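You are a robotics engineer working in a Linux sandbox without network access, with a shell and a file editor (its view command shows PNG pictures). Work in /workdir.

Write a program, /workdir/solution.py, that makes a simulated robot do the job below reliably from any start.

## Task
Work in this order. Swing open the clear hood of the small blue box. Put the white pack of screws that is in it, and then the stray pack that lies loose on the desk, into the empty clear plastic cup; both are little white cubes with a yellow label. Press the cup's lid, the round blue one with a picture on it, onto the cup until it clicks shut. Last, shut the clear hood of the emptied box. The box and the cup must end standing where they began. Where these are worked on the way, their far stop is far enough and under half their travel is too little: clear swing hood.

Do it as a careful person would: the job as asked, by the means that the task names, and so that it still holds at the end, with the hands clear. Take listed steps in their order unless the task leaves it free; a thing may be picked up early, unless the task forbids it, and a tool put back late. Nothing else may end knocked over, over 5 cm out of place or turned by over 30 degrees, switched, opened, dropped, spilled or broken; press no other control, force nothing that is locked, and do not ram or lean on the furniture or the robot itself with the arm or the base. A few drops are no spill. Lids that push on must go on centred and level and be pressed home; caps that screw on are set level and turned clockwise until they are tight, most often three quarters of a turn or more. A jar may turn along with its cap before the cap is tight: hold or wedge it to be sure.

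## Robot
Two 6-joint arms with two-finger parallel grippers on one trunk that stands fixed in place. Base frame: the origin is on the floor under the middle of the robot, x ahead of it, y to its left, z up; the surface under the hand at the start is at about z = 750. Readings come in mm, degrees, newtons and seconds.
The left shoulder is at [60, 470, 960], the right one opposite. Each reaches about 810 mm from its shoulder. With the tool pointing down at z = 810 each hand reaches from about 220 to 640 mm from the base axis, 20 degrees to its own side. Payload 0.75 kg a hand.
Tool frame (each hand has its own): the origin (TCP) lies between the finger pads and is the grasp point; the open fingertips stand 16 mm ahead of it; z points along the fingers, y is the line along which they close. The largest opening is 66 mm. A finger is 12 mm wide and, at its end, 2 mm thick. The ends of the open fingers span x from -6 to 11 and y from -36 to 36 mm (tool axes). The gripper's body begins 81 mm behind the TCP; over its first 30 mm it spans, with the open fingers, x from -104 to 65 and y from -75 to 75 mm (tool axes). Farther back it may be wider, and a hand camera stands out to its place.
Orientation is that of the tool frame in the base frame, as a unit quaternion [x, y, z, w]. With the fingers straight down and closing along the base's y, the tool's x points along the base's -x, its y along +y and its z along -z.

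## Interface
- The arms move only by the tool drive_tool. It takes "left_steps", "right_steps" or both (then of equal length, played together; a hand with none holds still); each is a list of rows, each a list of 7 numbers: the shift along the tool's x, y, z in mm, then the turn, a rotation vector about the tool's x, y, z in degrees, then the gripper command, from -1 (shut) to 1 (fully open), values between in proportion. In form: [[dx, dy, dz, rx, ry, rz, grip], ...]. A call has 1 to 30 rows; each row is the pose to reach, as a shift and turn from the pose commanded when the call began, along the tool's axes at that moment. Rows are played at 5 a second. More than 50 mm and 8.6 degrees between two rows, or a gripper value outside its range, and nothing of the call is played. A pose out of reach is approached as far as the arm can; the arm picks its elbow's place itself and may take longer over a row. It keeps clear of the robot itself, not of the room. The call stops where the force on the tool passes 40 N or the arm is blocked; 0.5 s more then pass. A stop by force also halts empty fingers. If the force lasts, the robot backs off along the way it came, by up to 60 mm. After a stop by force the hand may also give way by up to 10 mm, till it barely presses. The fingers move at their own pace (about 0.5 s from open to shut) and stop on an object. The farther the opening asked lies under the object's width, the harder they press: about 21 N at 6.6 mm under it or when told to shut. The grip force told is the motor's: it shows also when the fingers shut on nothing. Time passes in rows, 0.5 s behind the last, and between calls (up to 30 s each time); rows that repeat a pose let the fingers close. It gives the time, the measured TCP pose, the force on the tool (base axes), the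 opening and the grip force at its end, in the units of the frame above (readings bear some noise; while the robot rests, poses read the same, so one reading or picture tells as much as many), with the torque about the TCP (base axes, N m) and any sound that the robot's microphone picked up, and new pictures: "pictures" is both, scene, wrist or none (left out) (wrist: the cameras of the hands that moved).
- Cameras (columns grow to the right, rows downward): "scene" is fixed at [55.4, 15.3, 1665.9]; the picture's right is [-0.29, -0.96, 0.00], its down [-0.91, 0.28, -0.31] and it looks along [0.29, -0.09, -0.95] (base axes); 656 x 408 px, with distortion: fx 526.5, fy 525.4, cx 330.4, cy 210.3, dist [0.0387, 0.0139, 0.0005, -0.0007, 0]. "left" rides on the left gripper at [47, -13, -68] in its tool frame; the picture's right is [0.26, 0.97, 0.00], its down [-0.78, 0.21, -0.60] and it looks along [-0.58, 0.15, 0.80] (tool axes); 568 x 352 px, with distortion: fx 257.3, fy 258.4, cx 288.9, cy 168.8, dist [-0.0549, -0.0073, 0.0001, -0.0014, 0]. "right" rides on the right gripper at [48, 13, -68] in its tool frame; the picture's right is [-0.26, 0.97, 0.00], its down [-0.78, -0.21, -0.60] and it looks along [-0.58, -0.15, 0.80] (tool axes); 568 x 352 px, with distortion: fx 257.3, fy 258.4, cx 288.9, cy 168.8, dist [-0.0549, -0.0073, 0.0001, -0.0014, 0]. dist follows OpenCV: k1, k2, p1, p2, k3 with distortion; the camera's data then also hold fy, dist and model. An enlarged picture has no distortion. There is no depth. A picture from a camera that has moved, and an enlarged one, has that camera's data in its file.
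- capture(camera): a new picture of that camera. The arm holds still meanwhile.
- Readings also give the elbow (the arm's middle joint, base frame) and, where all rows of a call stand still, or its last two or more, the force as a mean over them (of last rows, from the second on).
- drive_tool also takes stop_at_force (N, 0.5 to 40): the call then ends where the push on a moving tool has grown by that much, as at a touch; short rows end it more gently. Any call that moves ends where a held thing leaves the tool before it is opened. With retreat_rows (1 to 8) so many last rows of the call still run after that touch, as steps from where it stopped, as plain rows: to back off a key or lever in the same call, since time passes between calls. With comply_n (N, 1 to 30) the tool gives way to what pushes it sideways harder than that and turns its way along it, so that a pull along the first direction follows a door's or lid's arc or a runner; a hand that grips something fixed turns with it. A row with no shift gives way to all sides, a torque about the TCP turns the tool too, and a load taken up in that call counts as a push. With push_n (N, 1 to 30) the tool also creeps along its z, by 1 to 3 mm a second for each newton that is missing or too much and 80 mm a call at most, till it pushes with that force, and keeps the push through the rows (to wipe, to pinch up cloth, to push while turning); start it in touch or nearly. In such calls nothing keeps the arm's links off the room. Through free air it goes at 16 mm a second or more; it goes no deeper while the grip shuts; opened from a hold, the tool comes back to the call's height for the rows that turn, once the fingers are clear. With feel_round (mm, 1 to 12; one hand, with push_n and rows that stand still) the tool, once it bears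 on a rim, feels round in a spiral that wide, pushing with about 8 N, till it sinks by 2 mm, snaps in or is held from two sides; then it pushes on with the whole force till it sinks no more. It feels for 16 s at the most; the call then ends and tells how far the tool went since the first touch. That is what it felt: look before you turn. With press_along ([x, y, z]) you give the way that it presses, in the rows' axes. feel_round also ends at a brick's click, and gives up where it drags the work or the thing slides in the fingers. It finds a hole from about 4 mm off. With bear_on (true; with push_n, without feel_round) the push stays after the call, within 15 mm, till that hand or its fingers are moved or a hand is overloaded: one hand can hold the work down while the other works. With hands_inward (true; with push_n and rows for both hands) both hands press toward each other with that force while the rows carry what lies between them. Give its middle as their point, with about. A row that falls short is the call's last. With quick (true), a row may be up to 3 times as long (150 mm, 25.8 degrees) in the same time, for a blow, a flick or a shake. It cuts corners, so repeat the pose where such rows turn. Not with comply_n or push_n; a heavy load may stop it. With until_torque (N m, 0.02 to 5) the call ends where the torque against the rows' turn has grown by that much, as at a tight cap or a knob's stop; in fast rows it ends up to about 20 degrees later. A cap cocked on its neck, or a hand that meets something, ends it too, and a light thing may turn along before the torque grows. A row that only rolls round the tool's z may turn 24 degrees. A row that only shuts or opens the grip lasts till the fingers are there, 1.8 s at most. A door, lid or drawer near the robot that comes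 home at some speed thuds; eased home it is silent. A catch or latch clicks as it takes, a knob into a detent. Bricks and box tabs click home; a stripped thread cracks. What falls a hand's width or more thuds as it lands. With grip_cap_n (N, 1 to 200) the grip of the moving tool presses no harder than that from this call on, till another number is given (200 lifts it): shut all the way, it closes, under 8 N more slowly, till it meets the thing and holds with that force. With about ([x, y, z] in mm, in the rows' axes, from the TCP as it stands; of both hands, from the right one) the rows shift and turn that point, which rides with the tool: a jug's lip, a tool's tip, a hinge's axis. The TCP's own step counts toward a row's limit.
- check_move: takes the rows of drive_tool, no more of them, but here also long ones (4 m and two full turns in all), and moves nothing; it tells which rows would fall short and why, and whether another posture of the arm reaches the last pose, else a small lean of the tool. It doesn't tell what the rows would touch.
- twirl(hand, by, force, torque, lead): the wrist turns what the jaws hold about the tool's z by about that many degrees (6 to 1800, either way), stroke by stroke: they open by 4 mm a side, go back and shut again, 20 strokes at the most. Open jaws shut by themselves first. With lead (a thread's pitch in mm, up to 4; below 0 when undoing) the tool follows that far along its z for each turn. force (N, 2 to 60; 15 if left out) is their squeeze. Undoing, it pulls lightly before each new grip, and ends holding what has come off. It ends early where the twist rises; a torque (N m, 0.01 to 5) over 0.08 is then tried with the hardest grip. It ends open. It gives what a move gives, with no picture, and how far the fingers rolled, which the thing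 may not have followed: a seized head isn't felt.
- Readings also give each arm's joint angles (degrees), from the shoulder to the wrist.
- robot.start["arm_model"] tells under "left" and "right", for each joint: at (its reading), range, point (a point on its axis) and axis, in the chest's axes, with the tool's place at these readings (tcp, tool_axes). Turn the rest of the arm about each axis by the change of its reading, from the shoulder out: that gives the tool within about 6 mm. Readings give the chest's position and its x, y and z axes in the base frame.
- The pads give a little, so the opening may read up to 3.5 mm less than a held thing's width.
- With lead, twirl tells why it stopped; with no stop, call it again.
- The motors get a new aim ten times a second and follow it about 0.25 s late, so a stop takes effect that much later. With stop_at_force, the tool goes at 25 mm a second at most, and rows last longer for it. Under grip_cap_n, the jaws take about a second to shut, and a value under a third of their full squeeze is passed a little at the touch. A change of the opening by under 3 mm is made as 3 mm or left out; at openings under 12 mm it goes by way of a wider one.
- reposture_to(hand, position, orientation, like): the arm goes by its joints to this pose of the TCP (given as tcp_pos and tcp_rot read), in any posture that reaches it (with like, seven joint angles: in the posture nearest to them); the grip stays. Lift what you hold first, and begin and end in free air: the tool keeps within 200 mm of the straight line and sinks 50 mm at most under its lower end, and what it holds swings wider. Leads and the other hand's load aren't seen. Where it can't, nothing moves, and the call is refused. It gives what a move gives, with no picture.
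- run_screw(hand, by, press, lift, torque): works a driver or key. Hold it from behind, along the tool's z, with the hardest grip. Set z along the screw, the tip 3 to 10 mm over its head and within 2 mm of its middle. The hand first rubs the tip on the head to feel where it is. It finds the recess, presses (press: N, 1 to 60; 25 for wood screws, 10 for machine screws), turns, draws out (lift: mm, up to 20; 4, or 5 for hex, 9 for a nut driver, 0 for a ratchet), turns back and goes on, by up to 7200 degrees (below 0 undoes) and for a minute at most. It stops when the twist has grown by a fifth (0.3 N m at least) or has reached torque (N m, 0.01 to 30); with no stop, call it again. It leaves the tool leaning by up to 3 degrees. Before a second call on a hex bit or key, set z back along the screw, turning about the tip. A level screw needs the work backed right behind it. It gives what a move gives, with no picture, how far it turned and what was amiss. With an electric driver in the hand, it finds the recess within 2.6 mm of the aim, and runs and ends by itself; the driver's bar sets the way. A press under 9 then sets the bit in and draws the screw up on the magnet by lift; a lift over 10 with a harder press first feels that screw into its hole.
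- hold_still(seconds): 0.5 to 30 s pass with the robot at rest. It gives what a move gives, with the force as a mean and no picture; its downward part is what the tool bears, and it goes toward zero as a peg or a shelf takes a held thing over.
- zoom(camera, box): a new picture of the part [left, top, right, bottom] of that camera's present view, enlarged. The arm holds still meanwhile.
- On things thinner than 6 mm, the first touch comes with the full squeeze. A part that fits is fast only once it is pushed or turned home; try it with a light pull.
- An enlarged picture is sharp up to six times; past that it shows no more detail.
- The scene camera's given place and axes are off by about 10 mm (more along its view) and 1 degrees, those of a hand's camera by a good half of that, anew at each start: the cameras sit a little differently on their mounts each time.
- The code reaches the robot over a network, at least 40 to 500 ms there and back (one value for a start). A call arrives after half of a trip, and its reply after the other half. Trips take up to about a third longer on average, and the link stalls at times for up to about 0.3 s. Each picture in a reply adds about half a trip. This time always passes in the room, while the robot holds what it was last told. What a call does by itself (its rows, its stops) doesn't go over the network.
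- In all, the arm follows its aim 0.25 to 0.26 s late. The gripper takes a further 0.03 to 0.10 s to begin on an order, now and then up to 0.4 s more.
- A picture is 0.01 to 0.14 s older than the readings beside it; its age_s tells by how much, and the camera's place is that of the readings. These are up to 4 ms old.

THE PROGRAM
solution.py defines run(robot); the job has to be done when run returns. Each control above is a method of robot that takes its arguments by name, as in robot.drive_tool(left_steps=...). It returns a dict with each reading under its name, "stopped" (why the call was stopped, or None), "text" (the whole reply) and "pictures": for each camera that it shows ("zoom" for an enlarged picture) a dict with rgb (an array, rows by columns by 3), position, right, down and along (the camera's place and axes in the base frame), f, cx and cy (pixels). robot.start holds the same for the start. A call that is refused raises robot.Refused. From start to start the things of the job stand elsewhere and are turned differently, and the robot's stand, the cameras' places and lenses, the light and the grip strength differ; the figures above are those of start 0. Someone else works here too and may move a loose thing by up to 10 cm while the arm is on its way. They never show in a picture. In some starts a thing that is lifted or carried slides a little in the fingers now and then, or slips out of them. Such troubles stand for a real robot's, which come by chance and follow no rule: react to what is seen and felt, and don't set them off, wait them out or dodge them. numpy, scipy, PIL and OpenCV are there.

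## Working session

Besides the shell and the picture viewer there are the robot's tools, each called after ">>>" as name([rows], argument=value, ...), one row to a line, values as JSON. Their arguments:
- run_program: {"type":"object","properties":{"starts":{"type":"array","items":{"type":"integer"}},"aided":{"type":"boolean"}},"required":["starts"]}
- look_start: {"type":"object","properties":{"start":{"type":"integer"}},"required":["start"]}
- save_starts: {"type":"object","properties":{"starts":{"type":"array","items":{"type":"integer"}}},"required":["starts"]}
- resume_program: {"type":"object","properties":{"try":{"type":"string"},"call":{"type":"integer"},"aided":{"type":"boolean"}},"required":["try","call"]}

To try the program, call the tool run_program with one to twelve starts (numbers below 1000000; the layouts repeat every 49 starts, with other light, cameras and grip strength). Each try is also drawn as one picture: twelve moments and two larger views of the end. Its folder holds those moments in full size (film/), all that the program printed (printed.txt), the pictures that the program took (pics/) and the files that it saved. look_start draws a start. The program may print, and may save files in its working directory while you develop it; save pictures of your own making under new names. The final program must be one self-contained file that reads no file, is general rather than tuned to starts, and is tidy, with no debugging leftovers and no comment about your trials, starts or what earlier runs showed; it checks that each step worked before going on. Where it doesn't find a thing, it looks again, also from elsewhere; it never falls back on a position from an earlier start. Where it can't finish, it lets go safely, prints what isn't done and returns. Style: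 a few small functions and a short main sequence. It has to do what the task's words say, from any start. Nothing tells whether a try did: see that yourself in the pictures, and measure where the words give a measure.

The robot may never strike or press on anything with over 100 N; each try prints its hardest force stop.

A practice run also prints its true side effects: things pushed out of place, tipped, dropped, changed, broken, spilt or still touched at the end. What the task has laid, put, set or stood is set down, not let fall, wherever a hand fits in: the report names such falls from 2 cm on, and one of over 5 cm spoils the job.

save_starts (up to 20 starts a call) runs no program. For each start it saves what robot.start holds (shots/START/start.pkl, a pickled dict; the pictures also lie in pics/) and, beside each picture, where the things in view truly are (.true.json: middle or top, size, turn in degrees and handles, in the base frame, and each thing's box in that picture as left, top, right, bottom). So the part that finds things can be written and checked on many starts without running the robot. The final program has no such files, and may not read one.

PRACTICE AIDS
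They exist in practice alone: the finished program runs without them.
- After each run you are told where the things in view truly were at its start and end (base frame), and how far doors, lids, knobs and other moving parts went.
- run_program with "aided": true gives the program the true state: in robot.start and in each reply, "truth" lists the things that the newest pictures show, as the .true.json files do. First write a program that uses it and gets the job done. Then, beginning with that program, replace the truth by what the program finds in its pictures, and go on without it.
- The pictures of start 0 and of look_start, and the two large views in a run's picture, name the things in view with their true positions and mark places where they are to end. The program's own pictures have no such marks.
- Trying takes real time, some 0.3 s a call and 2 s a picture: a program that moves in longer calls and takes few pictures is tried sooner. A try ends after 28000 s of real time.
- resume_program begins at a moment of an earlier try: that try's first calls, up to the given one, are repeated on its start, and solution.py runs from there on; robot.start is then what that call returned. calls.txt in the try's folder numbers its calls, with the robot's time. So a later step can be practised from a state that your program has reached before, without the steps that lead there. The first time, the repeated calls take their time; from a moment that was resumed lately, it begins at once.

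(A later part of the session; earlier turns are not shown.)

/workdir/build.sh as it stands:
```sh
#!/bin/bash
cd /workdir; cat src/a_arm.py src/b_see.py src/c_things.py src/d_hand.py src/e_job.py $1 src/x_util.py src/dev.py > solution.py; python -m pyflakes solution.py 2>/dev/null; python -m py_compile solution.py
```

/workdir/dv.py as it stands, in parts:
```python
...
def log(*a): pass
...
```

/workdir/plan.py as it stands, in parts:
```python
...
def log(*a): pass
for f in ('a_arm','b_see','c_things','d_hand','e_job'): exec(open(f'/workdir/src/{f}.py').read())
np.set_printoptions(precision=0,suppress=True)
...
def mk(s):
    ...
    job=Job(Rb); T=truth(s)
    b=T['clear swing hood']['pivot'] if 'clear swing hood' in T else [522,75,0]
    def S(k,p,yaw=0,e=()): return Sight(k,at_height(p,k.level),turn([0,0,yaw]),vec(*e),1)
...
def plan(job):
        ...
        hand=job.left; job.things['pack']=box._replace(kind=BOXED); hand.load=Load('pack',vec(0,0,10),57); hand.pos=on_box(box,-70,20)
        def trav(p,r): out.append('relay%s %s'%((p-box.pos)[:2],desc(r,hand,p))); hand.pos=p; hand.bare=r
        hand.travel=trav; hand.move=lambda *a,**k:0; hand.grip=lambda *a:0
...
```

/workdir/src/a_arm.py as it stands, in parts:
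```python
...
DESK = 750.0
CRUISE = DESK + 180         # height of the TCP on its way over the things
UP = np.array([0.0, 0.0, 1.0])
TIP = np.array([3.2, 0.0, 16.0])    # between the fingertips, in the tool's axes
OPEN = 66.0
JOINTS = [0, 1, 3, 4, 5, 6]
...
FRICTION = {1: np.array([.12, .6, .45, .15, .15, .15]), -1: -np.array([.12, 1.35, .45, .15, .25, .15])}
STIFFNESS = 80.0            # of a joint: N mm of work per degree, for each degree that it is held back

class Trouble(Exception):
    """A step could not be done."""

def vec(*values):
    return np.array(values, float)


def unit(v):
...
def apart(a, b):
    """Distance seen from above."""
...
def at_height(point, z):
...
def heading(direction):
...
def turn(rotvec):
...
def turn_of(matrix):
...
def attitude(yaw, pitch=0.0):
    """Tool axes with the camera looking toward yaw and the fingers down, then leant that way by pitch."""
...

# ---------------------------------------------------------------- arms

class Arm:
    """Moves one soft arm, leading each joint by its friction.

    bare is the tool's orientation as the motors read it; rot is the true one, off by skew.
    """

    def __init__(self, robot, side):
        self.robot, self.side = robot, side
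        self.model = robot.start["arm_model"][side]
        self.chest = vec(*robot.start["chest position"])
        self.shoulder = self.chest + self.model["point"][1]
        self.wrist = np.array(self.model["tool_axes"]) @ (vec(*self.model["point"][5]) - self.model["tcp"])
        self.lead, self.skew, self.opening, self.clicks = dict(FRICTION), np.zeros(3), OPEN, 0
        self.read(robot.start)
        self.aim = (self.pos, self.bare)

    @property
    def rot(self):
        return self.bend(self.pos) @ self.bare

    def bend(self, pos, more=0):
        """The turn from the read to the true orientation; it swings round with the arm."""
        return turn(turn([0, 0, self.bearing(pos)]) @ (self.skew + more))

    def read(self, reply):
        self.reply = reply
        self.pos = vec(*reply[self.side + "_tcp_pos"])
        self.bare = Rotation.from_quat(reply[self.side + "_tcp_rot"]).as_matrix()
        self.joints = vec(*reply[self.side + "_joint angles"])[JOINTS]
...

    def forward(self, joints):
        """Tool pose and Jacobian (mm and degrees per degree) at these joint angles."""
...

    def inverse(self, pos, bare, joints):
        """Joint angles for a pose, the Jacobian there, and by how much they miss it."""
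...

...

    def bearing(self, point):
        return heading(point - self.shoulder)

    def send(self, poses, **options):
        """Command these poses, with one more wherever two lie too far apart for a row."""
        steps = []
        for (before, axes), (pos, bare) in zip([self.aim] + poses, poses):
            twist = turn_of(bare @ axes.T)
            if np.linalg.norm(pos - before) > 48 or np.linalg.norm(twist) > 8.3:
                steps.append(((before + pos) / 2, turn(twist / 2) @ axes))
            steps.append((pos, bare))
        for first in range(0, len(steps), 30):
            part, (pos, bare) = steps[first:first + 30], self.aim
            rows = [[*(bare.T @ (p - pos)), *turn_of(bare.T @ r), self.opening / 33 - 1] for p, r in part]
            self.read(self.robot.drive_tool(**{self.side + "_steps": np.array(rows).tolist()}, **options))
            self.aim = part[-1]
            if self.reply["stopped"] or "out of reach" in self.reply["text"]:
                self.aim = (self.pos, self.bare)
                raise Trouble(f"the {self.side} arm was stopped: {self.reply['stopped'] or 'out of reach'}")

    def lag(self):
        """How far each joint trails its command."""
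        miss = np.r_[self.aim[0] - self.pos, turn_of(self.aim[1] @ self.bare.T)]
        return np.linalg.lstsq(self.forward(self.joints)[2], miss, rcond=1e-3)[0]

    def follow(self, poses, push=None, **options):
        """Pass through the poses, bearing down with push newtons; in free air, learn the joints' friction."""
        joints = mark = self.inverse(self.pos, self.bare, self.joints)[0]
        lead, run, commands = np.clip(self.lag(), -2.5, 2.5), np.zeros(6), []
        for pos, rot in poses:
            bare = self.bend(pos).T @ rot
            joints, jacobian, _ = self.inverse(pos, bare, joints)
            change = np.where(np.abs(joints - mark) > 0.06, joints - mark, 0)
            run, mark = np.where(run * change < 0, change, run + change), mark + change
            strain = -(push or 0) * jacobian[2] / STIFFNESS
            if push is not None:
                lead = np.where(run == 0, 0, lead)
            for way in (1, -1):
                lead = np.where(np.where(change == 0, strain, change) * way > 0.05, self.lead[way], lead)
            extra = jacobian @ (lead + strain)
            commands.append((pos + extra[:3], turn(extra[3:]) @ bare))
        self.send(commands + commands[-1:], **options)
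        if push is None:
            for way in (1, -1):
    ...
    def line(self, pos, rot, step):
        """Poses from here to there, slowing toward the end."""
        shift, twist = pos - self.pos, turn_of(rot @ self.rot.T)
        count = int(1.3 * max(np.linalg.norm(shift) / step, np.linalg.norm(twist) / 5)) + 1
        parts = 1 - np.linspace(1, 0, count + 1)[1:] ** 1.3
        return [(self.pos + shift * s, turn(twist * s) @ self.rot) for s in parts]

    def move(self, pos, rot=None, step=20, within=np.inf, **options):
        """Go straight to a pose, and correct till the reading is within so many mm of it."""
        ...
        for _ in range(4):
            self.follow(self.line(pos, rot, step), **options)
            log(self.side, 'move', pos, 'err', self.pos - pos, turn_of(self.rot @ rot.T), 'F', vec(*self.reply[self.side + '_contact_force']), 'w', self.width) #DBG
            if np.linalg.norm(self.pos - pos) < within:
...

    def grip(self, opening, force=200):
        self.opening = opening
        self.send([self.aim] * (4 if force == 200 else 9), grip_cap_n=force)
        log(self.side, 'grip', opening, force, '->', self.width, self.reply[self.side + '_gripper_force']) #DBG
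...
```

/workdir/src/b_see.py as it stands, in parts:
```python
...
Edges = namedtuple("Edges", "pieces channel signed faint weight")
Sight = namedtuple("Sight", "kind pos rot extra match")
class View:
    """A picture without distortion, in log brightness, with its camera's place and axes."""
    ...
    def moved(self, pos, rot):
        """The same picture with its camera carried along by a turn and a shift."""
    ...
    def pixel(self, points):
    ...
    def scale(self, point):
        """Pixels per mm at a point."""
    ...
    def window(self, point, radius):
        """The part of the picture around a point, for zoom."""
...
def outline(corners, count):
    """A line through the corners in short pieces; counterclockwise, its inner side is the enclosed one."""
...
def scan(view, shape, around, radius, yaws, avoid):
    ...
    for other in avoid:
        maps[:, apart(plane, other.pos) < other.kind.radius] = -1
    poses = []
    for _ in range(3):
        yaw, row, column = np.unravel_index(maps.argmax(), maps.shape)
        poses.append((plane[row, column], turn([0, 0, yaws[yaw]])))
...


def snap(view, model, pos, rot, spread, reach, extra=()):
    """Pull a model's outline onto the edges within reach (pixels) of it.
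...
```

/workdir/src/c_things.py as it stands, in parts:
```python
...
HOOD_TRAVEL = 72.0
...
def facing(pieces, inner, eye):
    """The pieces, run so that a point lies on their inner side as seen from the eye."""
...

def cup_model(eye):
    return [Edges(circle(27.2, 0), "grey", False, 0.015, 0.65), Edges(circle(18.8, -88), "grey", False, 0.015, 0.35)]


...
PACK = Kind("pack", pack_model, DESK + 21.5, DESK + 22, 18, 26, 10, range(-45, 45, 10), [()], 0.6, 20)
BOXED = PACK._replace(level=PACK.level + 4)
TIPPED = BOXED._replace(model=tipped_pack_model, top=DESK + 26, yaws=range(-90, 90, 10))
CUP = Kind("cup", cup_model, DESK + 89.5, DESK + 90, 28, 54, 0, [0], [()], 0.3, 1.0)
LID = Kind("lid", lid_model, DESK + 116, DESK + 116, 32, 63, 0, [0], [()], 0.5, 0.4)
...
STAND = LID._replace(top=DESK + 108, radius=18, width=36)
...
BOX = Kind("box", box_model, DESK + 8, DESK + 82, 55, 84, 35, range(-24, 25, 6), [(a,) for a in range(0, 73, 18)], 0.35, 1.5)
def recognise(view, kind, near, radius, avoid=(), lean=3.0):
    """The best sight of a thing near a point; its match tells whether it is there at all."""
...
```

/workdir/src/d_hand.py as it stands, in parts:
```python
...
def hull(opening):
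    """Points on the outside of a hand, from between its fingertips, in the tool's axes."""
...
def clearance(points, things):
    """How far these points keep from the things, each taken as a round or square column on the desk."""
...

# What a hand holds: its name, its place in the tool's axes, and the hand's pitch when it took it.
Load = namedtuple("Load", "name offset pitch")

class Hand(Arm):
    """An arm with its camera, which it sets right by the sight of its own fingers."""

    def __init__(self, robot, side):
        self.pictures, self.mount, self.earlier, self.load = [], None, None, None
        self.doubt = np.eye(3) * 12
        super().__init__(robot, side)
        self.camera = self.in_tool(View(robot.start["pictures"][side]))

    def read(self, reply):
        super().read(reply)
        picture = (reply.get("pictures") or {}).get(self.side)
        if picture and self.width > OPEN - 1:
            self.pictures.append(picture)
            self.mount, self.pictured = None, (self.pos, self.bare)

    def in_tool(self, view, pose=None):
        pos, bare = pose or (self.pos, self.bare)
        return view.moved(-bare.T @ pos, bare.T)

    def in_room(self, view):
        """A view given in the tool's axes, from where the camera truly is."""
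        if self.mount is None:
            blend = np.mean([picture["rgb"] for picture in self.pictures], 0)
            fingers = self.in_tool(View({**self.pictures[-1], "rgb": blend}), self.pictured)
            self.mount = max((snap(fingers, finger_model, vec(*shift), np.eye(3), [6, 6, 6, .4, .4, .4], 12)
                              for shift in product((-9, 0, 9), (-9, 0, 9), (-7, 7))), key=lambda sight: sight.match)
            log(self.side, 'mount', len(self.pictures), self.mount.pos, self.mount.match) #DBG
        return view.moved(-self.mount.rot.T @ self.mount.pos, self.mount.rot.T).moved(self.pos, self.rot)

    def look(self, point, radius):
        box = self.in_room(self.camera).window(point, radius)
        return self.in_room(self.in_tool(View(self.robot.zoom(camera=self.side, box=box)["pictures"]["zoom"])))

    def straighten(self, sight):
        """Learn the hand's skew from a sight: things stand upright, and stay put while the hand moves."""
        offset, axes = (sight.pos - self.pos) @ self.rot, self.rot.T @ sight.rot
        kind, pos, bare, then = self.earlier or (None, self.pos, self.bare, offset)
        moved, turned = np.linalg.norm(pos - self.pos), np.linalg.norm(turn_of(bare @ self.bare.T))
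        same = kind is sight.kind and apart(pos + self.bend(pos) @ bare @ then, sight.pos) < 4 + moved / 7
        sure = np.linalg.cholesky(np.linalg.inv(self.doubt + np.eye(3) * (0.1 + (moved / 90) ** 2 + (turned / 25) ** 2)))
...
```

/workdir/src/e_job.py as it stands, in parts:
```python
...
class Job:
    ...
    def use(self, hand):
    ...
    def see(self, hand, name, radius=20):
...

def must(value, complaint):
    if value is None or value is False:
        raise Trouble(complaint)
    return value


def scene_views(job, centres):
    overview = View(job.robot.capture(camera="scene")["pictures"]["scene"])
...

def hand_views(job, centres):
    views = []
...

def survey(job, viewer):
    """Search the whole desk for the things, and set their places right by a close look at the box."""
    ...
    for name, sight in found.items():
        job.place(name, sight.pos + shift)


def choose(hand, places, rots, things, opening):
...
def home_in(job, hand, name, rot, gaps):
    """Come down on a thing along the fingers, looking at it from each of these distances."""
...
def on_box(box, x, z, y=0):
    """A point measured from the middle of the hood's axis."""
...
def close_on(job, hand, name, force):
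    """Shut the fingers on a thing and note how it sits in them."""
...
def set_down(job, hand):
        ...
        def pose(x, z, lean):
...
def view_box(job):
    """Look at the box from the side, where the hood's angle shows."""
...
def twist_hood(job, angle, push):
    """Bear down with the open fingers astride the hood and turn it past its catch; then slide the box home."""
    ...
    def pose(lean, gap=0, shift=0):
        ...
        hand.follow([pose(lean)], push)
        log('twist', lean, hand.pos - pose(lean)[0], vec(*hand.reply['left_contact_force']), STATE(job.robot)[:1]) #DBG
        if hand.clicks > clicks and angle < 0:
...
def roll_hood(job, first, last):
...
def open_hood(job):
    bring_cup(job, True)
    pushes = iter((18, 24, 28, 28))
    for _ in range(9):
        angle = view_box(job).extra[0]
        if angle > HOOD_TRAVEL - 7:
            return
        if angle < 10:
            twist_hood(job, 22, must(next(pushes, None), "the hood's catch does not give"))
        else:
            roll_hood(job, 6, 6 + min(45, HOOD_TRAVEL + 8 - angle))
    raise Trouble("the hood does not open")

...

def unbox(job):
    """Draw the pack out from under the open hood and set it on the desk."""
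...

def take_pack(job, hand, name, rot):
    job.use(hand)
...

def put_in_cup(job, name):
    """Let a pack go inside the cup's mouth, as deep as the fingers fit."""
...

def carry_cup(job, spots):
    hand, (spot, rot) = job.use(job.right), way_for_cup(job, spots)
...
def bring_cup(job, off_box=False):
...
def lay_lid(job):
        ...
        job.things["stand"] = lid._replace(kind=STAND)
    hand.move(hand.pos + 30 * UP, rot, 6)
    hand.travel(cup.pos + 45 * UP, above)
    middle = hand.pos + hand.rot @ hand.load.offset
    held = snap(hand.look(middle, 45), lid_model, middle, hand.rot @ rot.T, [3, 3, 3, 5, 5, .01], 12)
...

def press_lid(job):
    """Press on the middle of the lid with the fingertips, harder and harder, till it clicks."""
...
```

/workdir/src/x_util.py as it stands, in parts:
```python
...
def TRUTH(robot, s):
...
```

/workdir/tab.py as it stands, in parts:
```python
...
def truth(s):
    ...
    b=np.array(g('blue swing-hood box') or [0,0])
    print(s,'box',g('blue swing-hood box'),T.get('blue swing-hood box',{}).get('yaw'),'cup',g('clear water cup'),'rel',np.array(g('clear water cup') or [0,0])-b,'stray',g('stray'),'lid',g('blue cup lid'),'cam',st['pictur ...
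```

View /workdir/v/a.png

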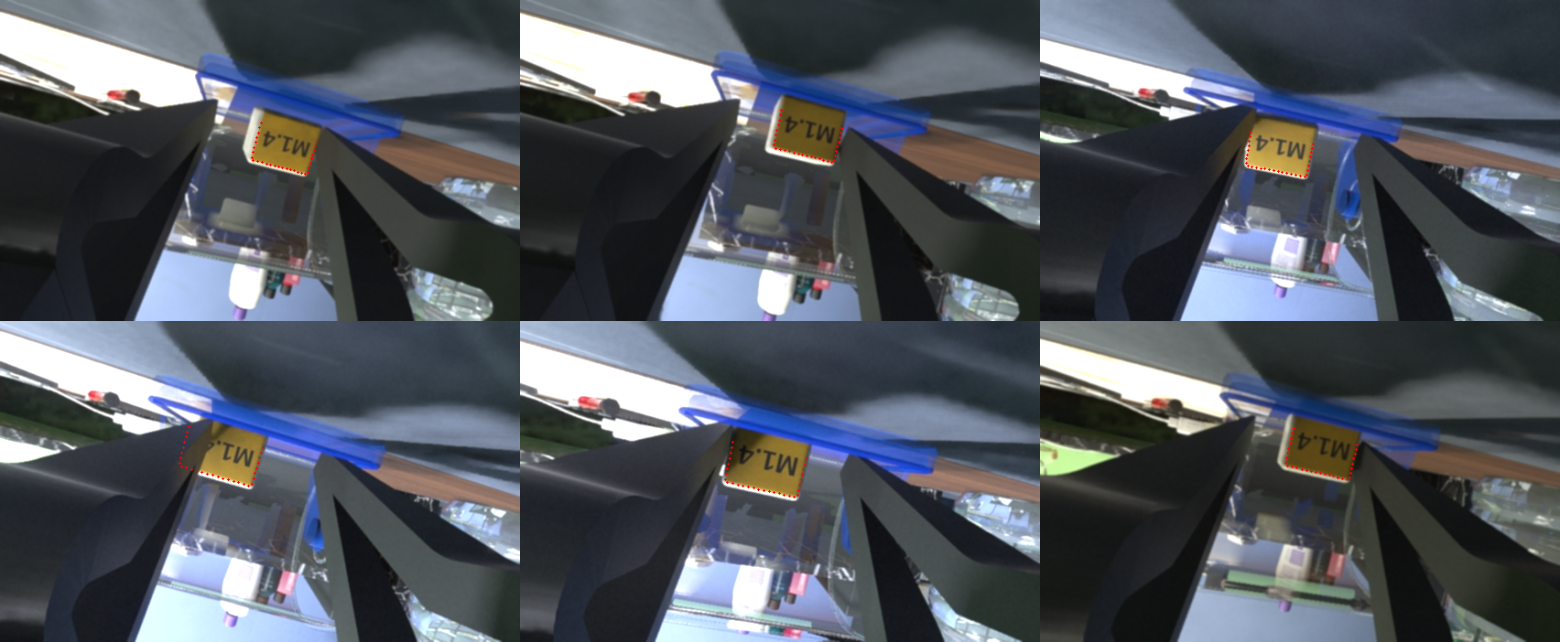

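```bash
cd /workdir && cat > em.py <<'E'
from dv import *
import re,glob,sys
np.set_printoptions(precision=1,suppress=True,linewidth=200)
def nums(s): return np.array([float(x) for x in re.findall(r'-?\d+\.?\d*',s)])
def data(run):
    R=rec(run); d=sorted(glob.glob(f'/workdir/runs/{run}*'),key=len)[0]
    class Rb: start=R[0][2]
    arms={s:Arm(Rb,s) for s in ('left','right')}; out={'left':[],'right':[]}; last=None
    for l in open(d+'/log.txt'):
        m=re.match(r'\[(\d+)\] (left|right) sight ([a-z ]+) \[(.*?)\] \[(.*?)\] \[(.*?)\] (\S+)',l)
        if m:
            i,s,k=int(m[1]),m[2],m[3]; a=arms[s]; a.read({**R[i][2],'text':''})
            last=(s,dict(i=i,k=k,q=a.joints,pos=a.pos,bare=a.bare,off=(nums(m[4])-a.pos)@a.rot,ax=a.rot.T@turn(nums(m[5]))))
        m=re.match(r'\[(\d+)\]\s+-> \[(.*?)\] skew \[(.*?)\] TRUE err \[(.*?)\]',l)
        if m:
            s,e=last; arms[s].skew=nums(m[3]); e['true']=nums(m[2])-np.r_[nums(m[4]),0]; e['err']=nums(m[4]); out[s].append(e)
    return arms,out,R
LEAN={'box':1.5,'cup':1.5,'lid':.4,'shut cup':.4,'pack':20}
def model(a,e,x):
    p0,r0,_=a.forward(e['q']); p,r,_=a.forward(e['q']+x[:6])
    rot=r@r0.T@e['bare']@turn(x[9:12]); pos=e['pos']+p-p0+rot@x[6:9]
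    return pos,rot
if __name__=='__main__':
  for run in sys.argv[1:]:
    arms,out,R=data(run)
    for s in out:
        E=out[s]; a=arms[s]
        if len(E)<8: continue
        for name,pr in (('joints',[3]*6+[.01]*3+[.01]*3),('joints+tool',[3]*6+[8]*3+[3]*3)):
            def res(x):
                o=[]
                for e in E:
                    pos,rot=model(a,e,x); o+=[*(pos+rot@e['off']-e['true']),*(np.degrees((rot@e['ax'])[:2,2])/LEAN[e['k']])]
                return np.r_[o,x/pr]
            f=least_squares(res,np.zeros(12),loss='soft_l1',f_scale=2); r=f.fun[:-12].reshape(-1,5)
            print(run,s,len(E),name,f.x[:6],f.x[6:] if 'tool' in name else '','rms',np.sqrt((r**2).mean(0)))
E
python em.py 019 020_start2 020_start24 020_start13 020_start37
```

```text
019 left 16 joints [ 0.3  0.4 -0.3 -1.8  0.2 -2.4]  rms [0.8 0.7 0.8 0.9 0.3]
019 left 16 joints+tool [ 0.3 -0.6  0.9 -2.  -0.4 -1.1] [-1.9 -1.5  2.8 -0.8  0.   1. ] rms [0.7 0.3 0.7 0.6 0.1]
019 right 19 joints [-0.6  0.3 -0.4  1.3  0.5  0.3]  rms [0.7 0.6 1.1 1.3 0.5]
019 right 19 joints+tool [-0.3  0.3 -0.7  1.5  1.3 -0.1] [-0.6 -2.8  1.4  0.2 -0.7 -0. ] rms [0.2 0.4 1.  1.3 0.5]
020_start2 left 19 joints [ 1.   0.3  0.  -3.1 -0.7 -1.1]  rms [0.7 0.3 0.8 0.9 0.2]
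020_start2 left 19 joints+tool [ 0.9 -0.8  1.  -2.7 -1.3 -0.7] [-1.3 -1.9  4.2 -0.7  0.5  0.7] rms [0.6 0.3 0.8 0.7 0.2]
020_start2 right 28 joints [ 0.2 -0.4  0.5  0.7 -1.5  3.6]  rms [0.7 1.3 1.1 1.2 1.2]
020_start2 right 28 joints+tool [ 0.4 -0.1  0.4  0.7 -1.4  1.9] [-0.3 -1.6 -1.7  0.2 -0.3  2.1] rms [0.5 0.7 1.  1.2 1.2]
020_start24 left 19 joints [-1.5 -0.5  0.4  3.8  0.2  2.8]  rms [1.  2.2 1.  1.1 0.6]
020_start24 left 19 joints+tool [-1.2 -1.3  1.   3.7  0.3  1.2] [-0.4 -0.6  4.9 -1.   0.1 -1.1] rms [0.8 1.8 1.1 0.8 0.4]
020_start13 left 13 joints [ 0.2 -0.9  1.9 -0.5 -2.7  7.1]  rms [0.6 0.4 0.4 1.3 0.2]
020_start13 left 13 joints+tool [ 0.1 -0.9  1.8  0.  -2.5  3.5] [-0.2 -2.4  0.5 -1.1  0.  -3.4] rms [0.7 0.3 0.5 1.  0.2]
020_start13 right 17 joints [-0.2  0.8 -1.4 -0.6  2.3 -3.2]  rms [0.6 0.9 1.8 1.3 1. ]
020_start13 right 17 joints+tool [ 0.2 -0.2 -0.9 -1.2  2.2 -1.2] [-1.6 -1.8  6.5 -0.6  0.7 -1.4] rms [0.7 1.1 1.1 1.2 1. ]
020_start37 left 9 joints [-0.8 -0.4  1.   1.3 -0.8 -1.3]  rms [0.5 1.1 0.8 0.5 0.4]
020_start37 left 9 joints+tool [-0.7 -0.5  1.2  1.1 -0.8 -0.7] [-1.4 -0.7 -0.1 -0.9  0.1  0.7] rms [0.5 0.3 0.7 0.1 0.2]
```

```bash
cd /workdir && mkdir -p bak && cp -r src bak/src_020
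python - <<'E'
import re
p='src/a_arm.py'; s=open(p).read()
a=s.index('class Arm:'); b=s.index('    def forward(self')
s=s[:a]+'''class Arm:
    """Moves one soft arm, leading each joint by its friction.

    reading and aim are poses as the motors know them. The joints are truly off by offsets,
    which gives the tool's true pose, pos and rot.
    """

    def __init__(self, robot, side):
        self.robot, self.side = robot, side
        self.model = robot.start["arm_model"][side]
        self.chest = vec(*robot.start["chest position"])
        self.shoulder = self.chest + self.model["point"][1]
        self.wrist = np.array(self.model["tool_axes"]) @ (vec(*self.model["point"][5]) - self.model["tcp"])
        self.lead, self.offsets, self.opening, self.clicks = dict(FRICTION), np.zeros(6), OPEN, 0
        self.read(robot.start)
        self.aim = self.reading

    def read(self, reply):
        self.reply, self.width = reply, reply[self.side + "_width"]
        self.reading = vec(*reply[self.side + "_tcp_pos"]), Rotation.from_quat(reply[self.side + "_tcp_rot"]).as_matrix()
        self.joints = self.inverse(*self.reading, vec(*reply[self.side + "_joint angles"])[JOINTS])[0]
        self.clicks += bool(re.search("heard:.*(click|snap)", reply["text"]))
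        self.locate()

    def locate(self):
        self.pos, self.rot, self.jacobian = self.forward(self.joints + self.offsets)

'''+s[b:]
a=s.index('    def inverse(self'); b=s.index('    def bearing(self')
s=s[:a]+'''    def inverse(self, pos, rot, joints=None):
        """Joint angles for a pose, the Jacobian there, and by how much they miss it."""
        joints = vec(*self.model["at"])[JOINTS] if joints is None else joints
        for _ in range(40):
            now, axes, jacobian = self.forward(joints)
            miss = np.r_[pos - now, turn_of(rot @ axes.T)]
            if np.linalg.norm(miss) < 0.02:
                break
            step = np.linalg.solve(jacobian.T @ jacobian + 1e-3 * np.eye(6), jacobian.T @ miss)
            joints = np.clip(joints + step / max(1, np.abs(step).max() / 15),
                             *np.array(self.model["range"])[JOINTS].T)
        return joints, jacobian, np.linalg.norm(miss)

    def reaches(self, pos, rot):
        """Is the pose within reach, with the elbow and the wrist well bent?"""
        if np.linalg.norm(pos + rot @ self.wrist - self.shoulder) > 592:
            return False
        joints, _, miss = self.inverse(pos, rot)
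        return miss < 0.5 and 20 < joints[4] < 118 and abs(joints[5]) < 162

'''+s[b:]
a=s.index('    def send(self'); b=s.index('    def move(self')
s=s[:a]+'''    def send(self, poses, **options):
        """Command these poses, with one more wherever two lie too far apart for a row."""
        steps = []
        for (before, axes), (pos, rot) in zip([self.aim] + poses, poses):
            twist = turn_of(rot @ axes.T)
            if np.linalg.norm(pos - before) > 48 or np.linalg.norm(twist) > 8.3:
                steps.append(((before + pos) / 2, turn(twist / 2) @ axes))
            steps.append((pos, rot))
        for first in range(0, len(steps), 30):
            part, (pos, rot) = steps[first:first + 30], self.aim
            rows = [[*(rot.T @ (p - pos)), *turn_of(rot.T @ r), self.opening / 33 - 1] for p, r in part]
            self.read(self.robot.drive_tool(**{self.side + "_steps": np.array(rows).tolist()}, **options))
            self.aim = part[-1]
            if self.reply["stopped"]:
                self.aim = self.reading
                raise Trouble(f"the {self.side} arm was stopped: {self.reply['stopped']}")
            if "out of reach" in self.reply["text"]:
                self.aim = self.reading
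                raise Trouble(f"the {self.side} arm fell short")

    def lag(self):
        """How far each joint trails its command."""
        return self.inverse(*self.aim, self.joints)[0] - self.joints

    def follow(self, poses, push=None, **options):
        """Pass through the poses, bearing down with push newtons; in free air, learn the joints' friction."""
        joints = mark = self.joints + self.offsets
        lead, run, commands = np.clip(self.lag(), -2.5, 2.5), np.zeros(6), []
        for pos, rot in poses:
            joints, jacobian, miss = self.inverse(pos, rot, joints)
            must(miss < 10, f"the {self.side} arm does not reach that far")
            change = np.where(np.abs(joints - mark) > 0.06, joints - mark, 0)
            run, mark = np.where(run * change < 0, change, run + change), mark + change
            strain = -(push or 0) * jacobian[2] / STIFFNESS
            if push is not None:
                lead = np.where(run == 0, 0, lead)
            for way in (1, -1):
                lead = np.where(np.where(change == 0, strain, change) * way > 0.05, self.lead[way], lead)
            commands.append(self.forward(joints - self.offsets + lead + strain)[:2])
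        self.send(commands + commands[-1:], **options)
        if push is None:
            for way in (1, -1):
                lag = np.clip(self.lag(), FRICTION[way] - 0.6, FRICTION[way] + 0.6)
                self.lead[way] = np.where(run * way > 0, 0.4 * self.lead[way] + 0.6 * lag, self.lead[way])

    def swing(self, pos, rot, **options):
        """Go to a pose with all joints turning evenly, which keeps the whole way within reach."""
        start, poses = self.joints + self.offsets, []
        change = self.inverse(pos, rot)[0] - start
        for part in easing(max(np.linalg.norm(change) / 5.5, np.linalg.norm(pos - self.pos) / 30)):
            point, axes, _ = self.forward(start + part * change)
            poses.append((at_height(point, max(point[2], min(self.pos[2], pos[2]) - 5)), axes))
        self.follow(poses, **options)
        log(self.side, 'swing', pos, 'err', self.pos - pos, 'low', min(p[2] for p, _ in poses)) #DBG

'''+s[b:]
s=s.replace('''            self.follow(self.line(pos, rot, step), **options)
''','''            shift, twist = pos - self.pos, turn_of(rot @ self.rot.T)
            parts = easing(max(np.linalg.norm(shift) / step, np.linalg.norm(twist) / 5))
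            self.follow([(self.pos + shift * part, turn(twist * part) @ self.rot) for part in parts])
''').replace("within=np.inf, **options):","within=np.inf):")
s=s.replace('''def vec(*values):''','''def must(value, complaint):
    if value is None or np.isscalar(value) and not value:
        raise Trouble(complaint)
    return value


def vec(*values):''')
s=s.replace('''# ---------------------------------------------------------------- arms
''','''def easing(steps):
    """Parts of a way, none longer than one of so many steps, slowing toward the end."""
    return 1 - np.linspace(1, 0, int(1.3 * steps) + 2)[1:] ** 1.3


# ---------------------------------------------------------------- arms
''')
s=s.replace('''STIFFNESS =''','''PLAY = np.array([0.8, 0.7, 1.0, 2.2, 1.8, 3.5])     # degrees by which the joints may be off their readings
STIFFNESS =''')
open(p,'w').write(s)

p='src/d_hand.py'; s=open(p).read()
a=s.index('class Hand(Arm):')
s=s[:a]+'''class Hand(Arm):
    """An arm with its camera. Its own fingers tell it how the camera sits, and the things how the joints do."""

    def __init__(self, robot, side):
        self.pictures, self.mount, self.load = [], None, None
        self.seen, self.last, self.clues = {}, None, []
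        super().__init__(robot, side)
        self.camera = in_tool(View(robot.start["pictures"][side]), *self.reading)

    def read(self, reply):
        super().read(reply)
        picture = (reply.get("pictures") or {}).get(self.side)
        if picture and self.width > OPEN - 1:
            self.pictures.append(picture)
            self.mount, self.pictured = None, self.reading

    def grip(self, opening, force=200):
        self.last = None
        return super().grip(opening, force)

    def in_room(self, view):
        """A view given in the tool's axes, from where the camera truly is."""
        if self.mount is None:
            blend = np.mean([picture["rgb"] for picture in self.pictures], 0)
            fingers = in_tool(View({**self.pictures[-1], "rgb": blend}), *self.pictured)
            self.mount = max((snap(fingers, finger_model, vec(*shift), np.eye(3), [6, 6, 6, .4, .4, .4], 12)
                              for shift in product((-9, 0, 9), (-9, 0, 9), (-7, 7))), key=lambda sight: sight.match)
            log(self.side, 'mount', len(self.pictures), self.mount.pos, self.mount.match) #DBG
        return in_tool(view, self.mount.pos, self.mount.rot).moved(self.pos, self.rot)

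    def look(self, point, radius):
        box = self.in_room(self.camera).window(point, radius)
        picture = self.robot.zoom(camera=self.side, box=box)["pictures"]["zoom"]
        return self.in_room(in_tool(View(picture), *self.reading))

    def learn(self, sight):
        """Fit the joints' offsets to all sights so far: things stand upright at a known height, and stay put.

        A sight is kept as a matrix that gives the thing's place and tilt from the offsets and a 1.
        """
        kind, turning = sight.kind, self.jacobian[3:]
        slope = np.r_[self.jacobian[:3] + np.cross(np.radians(turning.T), sight.pos - self.pos).T, turning[:2]]
        tilt = np.degrees(np.cross(UP, sight.rot[:, 2]))[:2]
        form = np.c_[slope, np.r_[sight.pos - kind.level * UP, tilt] - slope @ self.offsets]
        self.clues += list(form[2:] / [[1.5], [kind.lean], [kind.lean]])
        if self.last is kind:
            drift = (form - self.seen[kind.name])[:2]
            if np.linalg.norm(drift @ np.r_[self.offsets, 1]) < 3 + np.linalg.norm(drift[:, :6] * PLAY):
                self.clues += list(drift / 0.8)
        self.seen[kind.name], self.last = form, kind
        before, clues = self.rot, np.r_[self.clues, np.eye(6, 7) / PLAY[:, None]]
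        self.offsets = least_squares(lambda offsets: clues @ np.r_[offsets, 1], self.offsets, loss="soft_l1").x
        self.locate()
        return sight._replace(pos=self.recall(kind), rot=turn([0, 0, heading(self.rot @ before.T @ sight.rot[:, 0])]))

    def recall(self, kind):
        """Where this hand saw such a thing last, by all that it knows now."""
        return at_height(self.seen[kind.name] @ np.r_[self.offsets, 1], kind.level)

    def sight(self, thing, radius=20):
        """Where a thing is now, if it is near where it was."""
        sight = recognise(self.look(thing.pos, thing.kind.radius + radius), thing.kind, thing.pos, radius)
        log(self.side, 'sight', sight.kind.name, sight.pos, turn_of(sight.rot), sight.extra, sight.match) #DBG
        if sight.match < thing.kind.least:
            return None
        sight = self.learn(sight)
        log('   ->', sight.pos, 'off', self.offsets, TRUTH(self.robot, sight)) #DBG
        return sight

    def travel(self, pos, rot):
        """Go up, across and down to a pose; to and from its parking place the arm swings round drawn in."""
        watch = {"pictures": "wrist"} if len(self.pictures) < 7 else {}
        if apart(self.pos, pos) > 40:
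            if self.pos[2] < CRUISE - 10:
                self.move(at_height(self.pos, CRUISE))
            near, far = sorted((self.pos, pos), key=lambda point: apart(point, self.shoulder))
            if apart(near, self.shoulder) < 280 and abs(self.bearing(far) - self.bearing(near)) > 15:
                corner = self.shoulder + 290 * unit(at_height(far - self.shoulder, 0)) + 50 * UP
                self.swing(corner, attitude(self.bearing(far)), **watch)
            self.swing(at_height(pos, max(pos[2], CRUISE)), rot, **watch)
        self.move(pos, rot, 30)

    def park(self):
        """Take the hand aside, out of the scene camera's and the other arm's way."""
        place = self.shoulder + (vec(200, -30, 80) if self.side == "left" else vec(220, -130, 80))
        if np.linalg.norm(self.pos - place) > 20:
            self.travel(place, attitude(self.bearing(place)))
'''
s=s.replace('''# What a hand holds''','''def in_tool(view, pos, rot):
    """A view in the axes of a tool that has this pose."""
    return view.moved(-rot.T @ pos, rot.T)


# What a hand holds''')
open(p,'w').write(s)

p='src/b_see.py'; s=open(p).read()
s=s.replace('''        maps[:, apart(plane, other.pos) < other.kind.radius] = -1
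''','''        maps[:, apart(plane, other.pos) < other.kind.radius] = -1
        if other.kind.name == "lid":
            maps[:, apart(pixels, view.pixel(other.pos)) < other.kind.radius * view.scale(other.pos)] = -1
''')
open(p,'w').write(s)

p='src/c_things.py'; s=open(p).read()
s=s.replace('''def cup_model(eye):''','''def label_model(eye):
    """The yellow label on a pack's front, from the middle of its top."""
    sides = outline([[-12.9, 12.3, -15], [-12.9, 12.3, -1], [-12.9, -12.3, -1], [-12.9, -12.3, -15]], 30)
    return [Edges(facing(sides, vec(-12.9, 0, -11), eye)[:, ::-1], "blue", True, 0.1, 1)]


def cup_model(eye):''')
open(p,'w').write(s)

p='src/e_job.py'; s=open(p).read()
s=s.replace('''def must(value, complaint):
    if value is None or value is False:
        raise Trouble(complaint)
    return value


''','')
s=re.sub(r'must\(bool\((.*)\), (f?")',r'must(\1, \2',s)
a=s.index('def hand_views'); b=s.index('def survey')
s=s[:a]+'''def overlook(job, point):
    """Bring the nearer hand to where its camera has a point well in view."""
    hand = job.use(job.left if point[1] >= 0 else job.right)
    rot = attitude(hand.bearing(point))
    back = max(150, apart(point, hand.shoulder) - 520)
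    hand.travel(at_height(point, CRUISE + 80) + back * rot[:, 0], rot)
    return hand


def hand_views(job, centres):
    return [overlook(job, centre).look(centre, 160) for centre in centres]


'''+s[b:]
s=s.replace('''        job.place(name, sight.pos + shift)
''','''        job.place(name, sight.pos + shift)
    job.see(overlook(job, job.things["cup"].pos), "cup", 40)
''')
s=s.replace('''    pushes = iter((18, 24, 28, 28))
    for _ in range(9):
        angle = view_box(job).extra[0]
        if angle > HOOD_TRAVEL - 7:
            return
        if angle < 10:
            twist_hood(job, 22, must(next(pushes, None), "the hood's catch does not give"))
        else:
            roll_hood(job, 6, 6 + min(45, HOOD_TRAVEL + 8 - angle))
''','''    pushes, at_stop = iter((18, 24, 28, 28)), False
    for _ in range(9):
        angle = view_box(job).extra[0]
        if at_stop and angle > HOOD_TRAVEL - 7:
            return
        at_stop = angle > HOOD_TRAVEL - 25
        if angle < 10:
            twist_hood(job, 22, must(next(pushes, None), "the hood's catch does not give"))
        else:
            roll_hood(job, 6, 6 + min(45, HOOD_TRAVEL + 10 - angle))
''')
a=s.index('def unbox'); b=s.index('def take_pack')
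s=s[:a]+'''def aim_at_label(job, hand):
    """Find the box's pack by its label, as the hand sees it on its way in."""
    pack = job.things["pack"]
    view = hand.look(pack.pos - 10 * UP, 45)
    label = max((snap(view, label_model, pack.pos + pack.rot @ [0, y, z], pack.rot, [1.5, 6, 3, 2, 2, 2], 14)
                 for y, z in product((-10, -5, 0, 5, 10), (-4, 0, 4))), key=lambda sight: sight.match)
    log('label', label.pos - pack.pos, turn_of(label.rot @ pack.rot.T), label.match) #DBG
    return label.pos - pack.pos if label.match > 0.5 else np.zeros(3)


def unbox(job):
    """Draw the pack out from under the open hood and set it on the desk."""
    if job.things["box"].extra[0] < HOOD_TRAVEL - 7:
        open_hood(job)
    bring_cup(job, True)
    hand = job.use(job.left)
    box = home_in(job, hand, "box", job.things["box"].rot @ attitude(0, 30), (150, 105))
    job.things["pack"] = box._replace(kind=BOXED, pos=at_height(box.pos, BOXED.level))
    job.wanted["pack"] = [PACK, TIPPED]
    pack, box = job.see(hand, "pack", 25), box._replace(pos=hand.recall(BOX))
    x, y, _ = (pack.pos - box.pos) @ box.rot
    log('pack in box', x, y, heading(box.rot.T @ job.things['pack'].rot[:, 0])) #DBG
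    rot = box.rot @ attitude(0, 57)
    grasp = on_box(box, min(x - 2, -6), -23, y) - rot @ [0, 0, 16]
    hand.opening = 40
    hand.move(grasp - 75 * rot[:, 2], rot)
    hand.move(grasp - 35 * rot[:, 2], rot)
    shift = aim_at_label(job, hand)
    grasp, job.things["pack"] = grasp + shift, pack._replace(pos=pack.pos + shift)
    hand.move(grasp - 27 * rot[:, 2], rot, 6, within=1.2)
    hand.move(grasp, rot, 6)
    LOOK(job, hand, job.things['pack'].pos) #DBG
    close_on(job, hand, "pack", 16)
    hand.move(grasp - 60 * rot[:, 2] + 2 * UP, rot, 6)
    hand.move(hand.pos + 70 * UP, box.rot @ attitude(0, 45))
    set_down(job, hand)


'''+s[b:]
s=s.replace('''    hand.move(hand.pos + 30 * UP, rot, 6)
    hand.travel(cup.pos + 45 * UP, above)''','''    hand.move(hand.pos + 30 * UP, rot, 6)
    cup = cup._replace(pos=hand.recall(CUP))
    hand.travel(cup.pos + 45 * UP, above)''')
open(p,'w').write(s)
E
grep -n "bare\|skew\|bend\|bool(" src/[a-e]_*.py; sed -i 's/hand.bare=r/hand.rot=r/' plan.py; ./build.sh; python plan.py 0 26 37 24 2
```

```text
src/a_arm.py:97:        self.clicks += bool(re.search("heard:.*(click|snap)", reply["text"]))
0 cup->[ -90 -140] d178 y-34 p30|.|relay[-137 -36] y+32 p50|pk y-5|sy y-81 p30|cup y+3|lid y-4|cup->[-85 38] d178 y-26 p30|st(10,-22,0) 0s
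26 cup->[-170 -140] d149 y-29 p40|.|relay[ -68 -193] y-51 p50|pk y+29|sy y+15|cup y+2|lid y-2|cup->[-117  0] d149 y-27 p40|st(0,-22,20) 1s
37 .|relay[-152 -73] y-18 p50|pk y-41|sy y-77 p30|cup y-18|lid y+2|. 0s
24 cup->[ -50 -200] d124 y-10 p30|.|relay[-152 -73] y-18 p50|pk y-41|sy y+16|cup y+5|lid y+2|cup->[ 44 -119] d124 y+5 p30|. 1s
2 cup->[ -50 -140] d60 y-5 p10|.|relay[-137 -56] y+28 p50|pk y+0|sy y+21 p40|cup y-3|lid y+0|cup->[-35 -81] d60 y-3 p10|. 0s
```

```bash
cd /workdir && cat > sim.py <<'E'
"""Kinematic dry run of the whole job with true positions: reach, wrist singularity, clearances."""
import sys,pickle,time,traceback
from tab import truth
def log(*a): pass
def TRUTH(*a): return ''
def STATE(*a): return []
def LOOK(*a): pass
for f in ('a_arm','b_see','c_things','d_hand','e_job'): exec(open(f'/workdir/src/{f}.py').read())
np.set_printoptions(precision=0,suppress=True)
FRICTION={1:np.zeros(6),-1:np.zeros(6)}; STIFFNESS=1e9
class Rb:
    class Refused(Exception): pass
    def __init__(s,n):
        s.start=pickle.load(open(f'shots/{n}/start.pkl','rb')); s.r={k:v for k,v in s.start.items() if k.startswith(('left_','right_'))}
        s.arms={a:Arm(s,a) for a in ('left','right')}; s.notes={}; s.rows=0; s.heard=''
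    def note(s,k,v):
        fr=[f.name for f in traceback.extract_stack() if f.name not in ('note','drive_tool','send','follow','move','<module>','run','attempt','<lambda>','one','wrap')]
        if v<s.notes.get(k,(1e9,))[0]: s.notes[k]=(v,'/'.join(fr[-3:]))
    def drive_tool(s,left_steps=None,right_steps=None,**k):
        side='left' if left_steps else 'right'; rows=np.array(left_steps or right_steps); a=s.arms[side]; p0,r0=a.pos,a.rot; pp,rr=p0,r0
        hand=getattr(s.job,side); text=s.heard; s.heard=''
        for row in rows:
            p,r=p0+r0@row[:3],r0@turn(row[3:6]); s.rows+=1
            if np.linalg.norm(p-pp)>50 or np.linalg.norm(turn_of(r@rr.T))>8.6: raise s.Refused('step')
            pp,rr=p,r; q,_,miss=a.inverse(p,r,a.joints); s.note('jump',-np.abs(q-a.joints).max()); a.joints=q
            if miss>1: text+='out of reach'
            s.note('wrist',q[4]); s.note('elbow',q[2])
            w=33*(row[6]+1); pts=p+(hull(max(w,s.r[side+'_width']))+TIP)@r.T
            s.note('desk',pts[:,2].min()-DESK)
            for n,t in s.W.items():
                if n=='bottle':
                    d=np.maximum(apart(pts,t.pos)-np.interp(pts[:,2],(980,1050),(43,17)),pts[:,2]-1068).min(); s.note(n,d)
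                elif not(hand.load and hand.load.name==n) and not(n==s.focus or {n,s.focus}<={'box','pack'} or {n,s.focus}=={'lid','stand'}): s.note(n,clearance(pts,[t]))
        a.locate()
        w=33*(rows[-1][6]+1)
        if w==0 and 'grip_cap_n' in k: w=s.W[s.focus].kind.width-1
        elif w==0 and hand.load: w=s.r[side+'_width']
        s.r.update({side+'_tcp_pos':a.pos,side+'_tcp_rot':Rotation.from_matrix(a.rot).as_quat(),side+'_joint angles':np.insert(a.joints,2,0),side+'_width':w,side+'_contact_force':[0,0,0]})
        if hand.load and hand.load.name in s.W: s.W[hand.load.name]=s.W[hand.load.name]._replace(pos=a.pos+a.rot@hand.load.offset)
        return {**s.r,'stopped':None,'text':text}
def S(k,p,yaw=0,e=()): return Sight(k,at_height(p,k.level),turn([0,0,yaw]),vec(*e),1)
def one(n,mod=None):
    rb=Rb(n); T=truth(n); b=T['clear swing hood']['pivot'] if 'clear swing hood' in T else [522,75,0]
    W=rb.W={'box':S(BOX,b,0,[0]),'lid':S(LID,[b[0]+7-49,b[1]-325]),'cup':S(CUP,T['clear water cup']['centre']),'stray':S(PACK,T['stray']['centre'],(T['stray']['yaw']+45)%90-45),'bottle':S(CUP,[b[0]+66,b[1]+204]),'pack':S(BOXED,[b[0]-5,b[1]])}
    if mod: mod(W)
    rb.focus=None; G=globals(); O={k:G[k] for k in ('Job','survey','twist_hood','roll_hood','press_lid','snap','release','put_in_cup','lay_lid','carry_cup','set_down','home_in','view_box','print') if k in G}; out=[]
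    class J(Job):
        def __init__(s,r): super().__init__(r); rb.job=s
        def see(s,hand,name,radius=20):
            t=W[name]; t=t._replace(kind=s.things[name].kind,pos=at_height(t.pos,s.things[name].kind.level)); hand.seen[t.kind.name]=np.c_[np.zeros((5,6)),np.r_[t.pos,0,0]]
            v=hand.camera.moved(hand.pos,hand.rot); px=v.pixel(t.pos); rb.note('inview',min(px.min(),(v.size-px).min())/v.scale(t.pos)-t.kind.radius)
            s.things[name]=t; return t
    def survey(job,v):
        job.things.update({k:W[k] for k in job.wanted}); view_box(job); job.see(overlook(job,W['cup'].pos),'cup')
    def tw(job,a,p):
        O['twist_hood'](job,a,p); W['box']=W['box']._replace(extra=vec(max(0,W['box'].extra[0]+a))); job.left.clicks+=a<0
    def ro(job,a,b): O['roll_hood'](job,a,b); W['box']=W['box']._replace(extra=vec(np.clip(W['box'].extra[0]+b-a,3,72)))
    def pr(job): O['press_lid'](job); job.right.clicks+=1
    def sn(view,model,pos,rot,*a): return Sight(None,pos,rot,(),1)
    def put(job,name): O['put_in_cup'](job,name); del W[name]
    def lay(job): W['stand']=W['lid']._replace(kind=STAND); O['lay_lid'](job); del W['lid']
    def cc(job,spots): p=W['cup'].pos; O['carry_cup'](job,spots); out.append('cup%d'%apart(p,W['cup'].pos))
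    def sd(job,hand):
        name=hand.load.name; O['set_down'](job,hand); W[name]=job.things[name]; out.append('%s:%s%s'%(hand.side[0],name,(W[name].pos-W['box'].pos)[:2]))
    def hi(job,hand,name,*a): rb.focus=name; return O['home_in'](job,hand,name,*a)
    def vb(job): rb.focus='box'; return O['view_box'](job)
    G.update(Job=J,survey=survey,twist_hood=tw,roll_hood=ro,press_lid=pr,snap=sn,put_in_cup=put,lay_lid=lay,carry_cup=cc,set_down=sd,home_in=hi,view_box=vb,print=lambda *a:out.append(' '.join(map(str,a))))
    Hand.look=lambda *a:None
    try: run(rb)
    finally: G.update(O); del G['print']
    lim={'jump':-12,'wrist':12,'elbow':15,'desk':1,'inview':0,'bottle':25}
    return '%s %s rows %d | %s'%(n,' '.join(dict.fromkeys(out)),rb.rows,'; '.join('%s %.0f %s'%(k,*v) for k,v in rb.notes.items() if v[0]<lim.get(k,8)))
if __name__=='__main__':
    for n in [int(a) for a in sys.argv[1:]] or [s for s in range(49) if s!=5]: print(one(n),flush=True)
E
time python sim.py 23 0 26 37 24 2
```

```text
23 Trouble: the pack is not in the fingers Not done: put the box's pack into the cup, put the stray pack into the cup, press the lid onto the cup, stand the cup where it began, shut the hood rows 1893 | inview -11 hi/home_in/see
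0 cup178 Trouble: the pack is not in the fingers Not done: put the box's pack into the cup, put the stray pack into the cup, press the lid onto the cup, stand the cup where it began, shut the hood rows 2048 | inview -11 hi/home_in/see
26 cup149 Trouble: the pack is not in the fingers Not done: put the box's pack into the cup, put the stray pack into the cup, press the lid onto the cup, stand the cup where it began, shut the hood rows 2048 | inview -12 hi/home_in/see
37 Trouble: the pack is not in the fingers Not done: put the box's pack into the cup, put the stray pack into the cup, press the lid onto the cup, stand the cup where it began, shut the hood rows 1855 | inview -13 hi/home_in/see
24 cup124 Trouble: the pack is not in the fingers Not done: put the box's pack into the cup, put the stray pack into the cup, press the lid onto the cup, stand the cup where it began, shut the hood rows 2041 | inview -12 hi/home_in/see
2 cup60 Trouble: the pack is not in the fingers Not done: put the box's pack into the cup, put the stray pack into the cup, press the lid onto the cup, stand the cup where it began, shut the hood rows 2036 | inview -12 hi/home_in/see
real	0m44.460s
user	0m43.767s
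sys	0m0.197s
```

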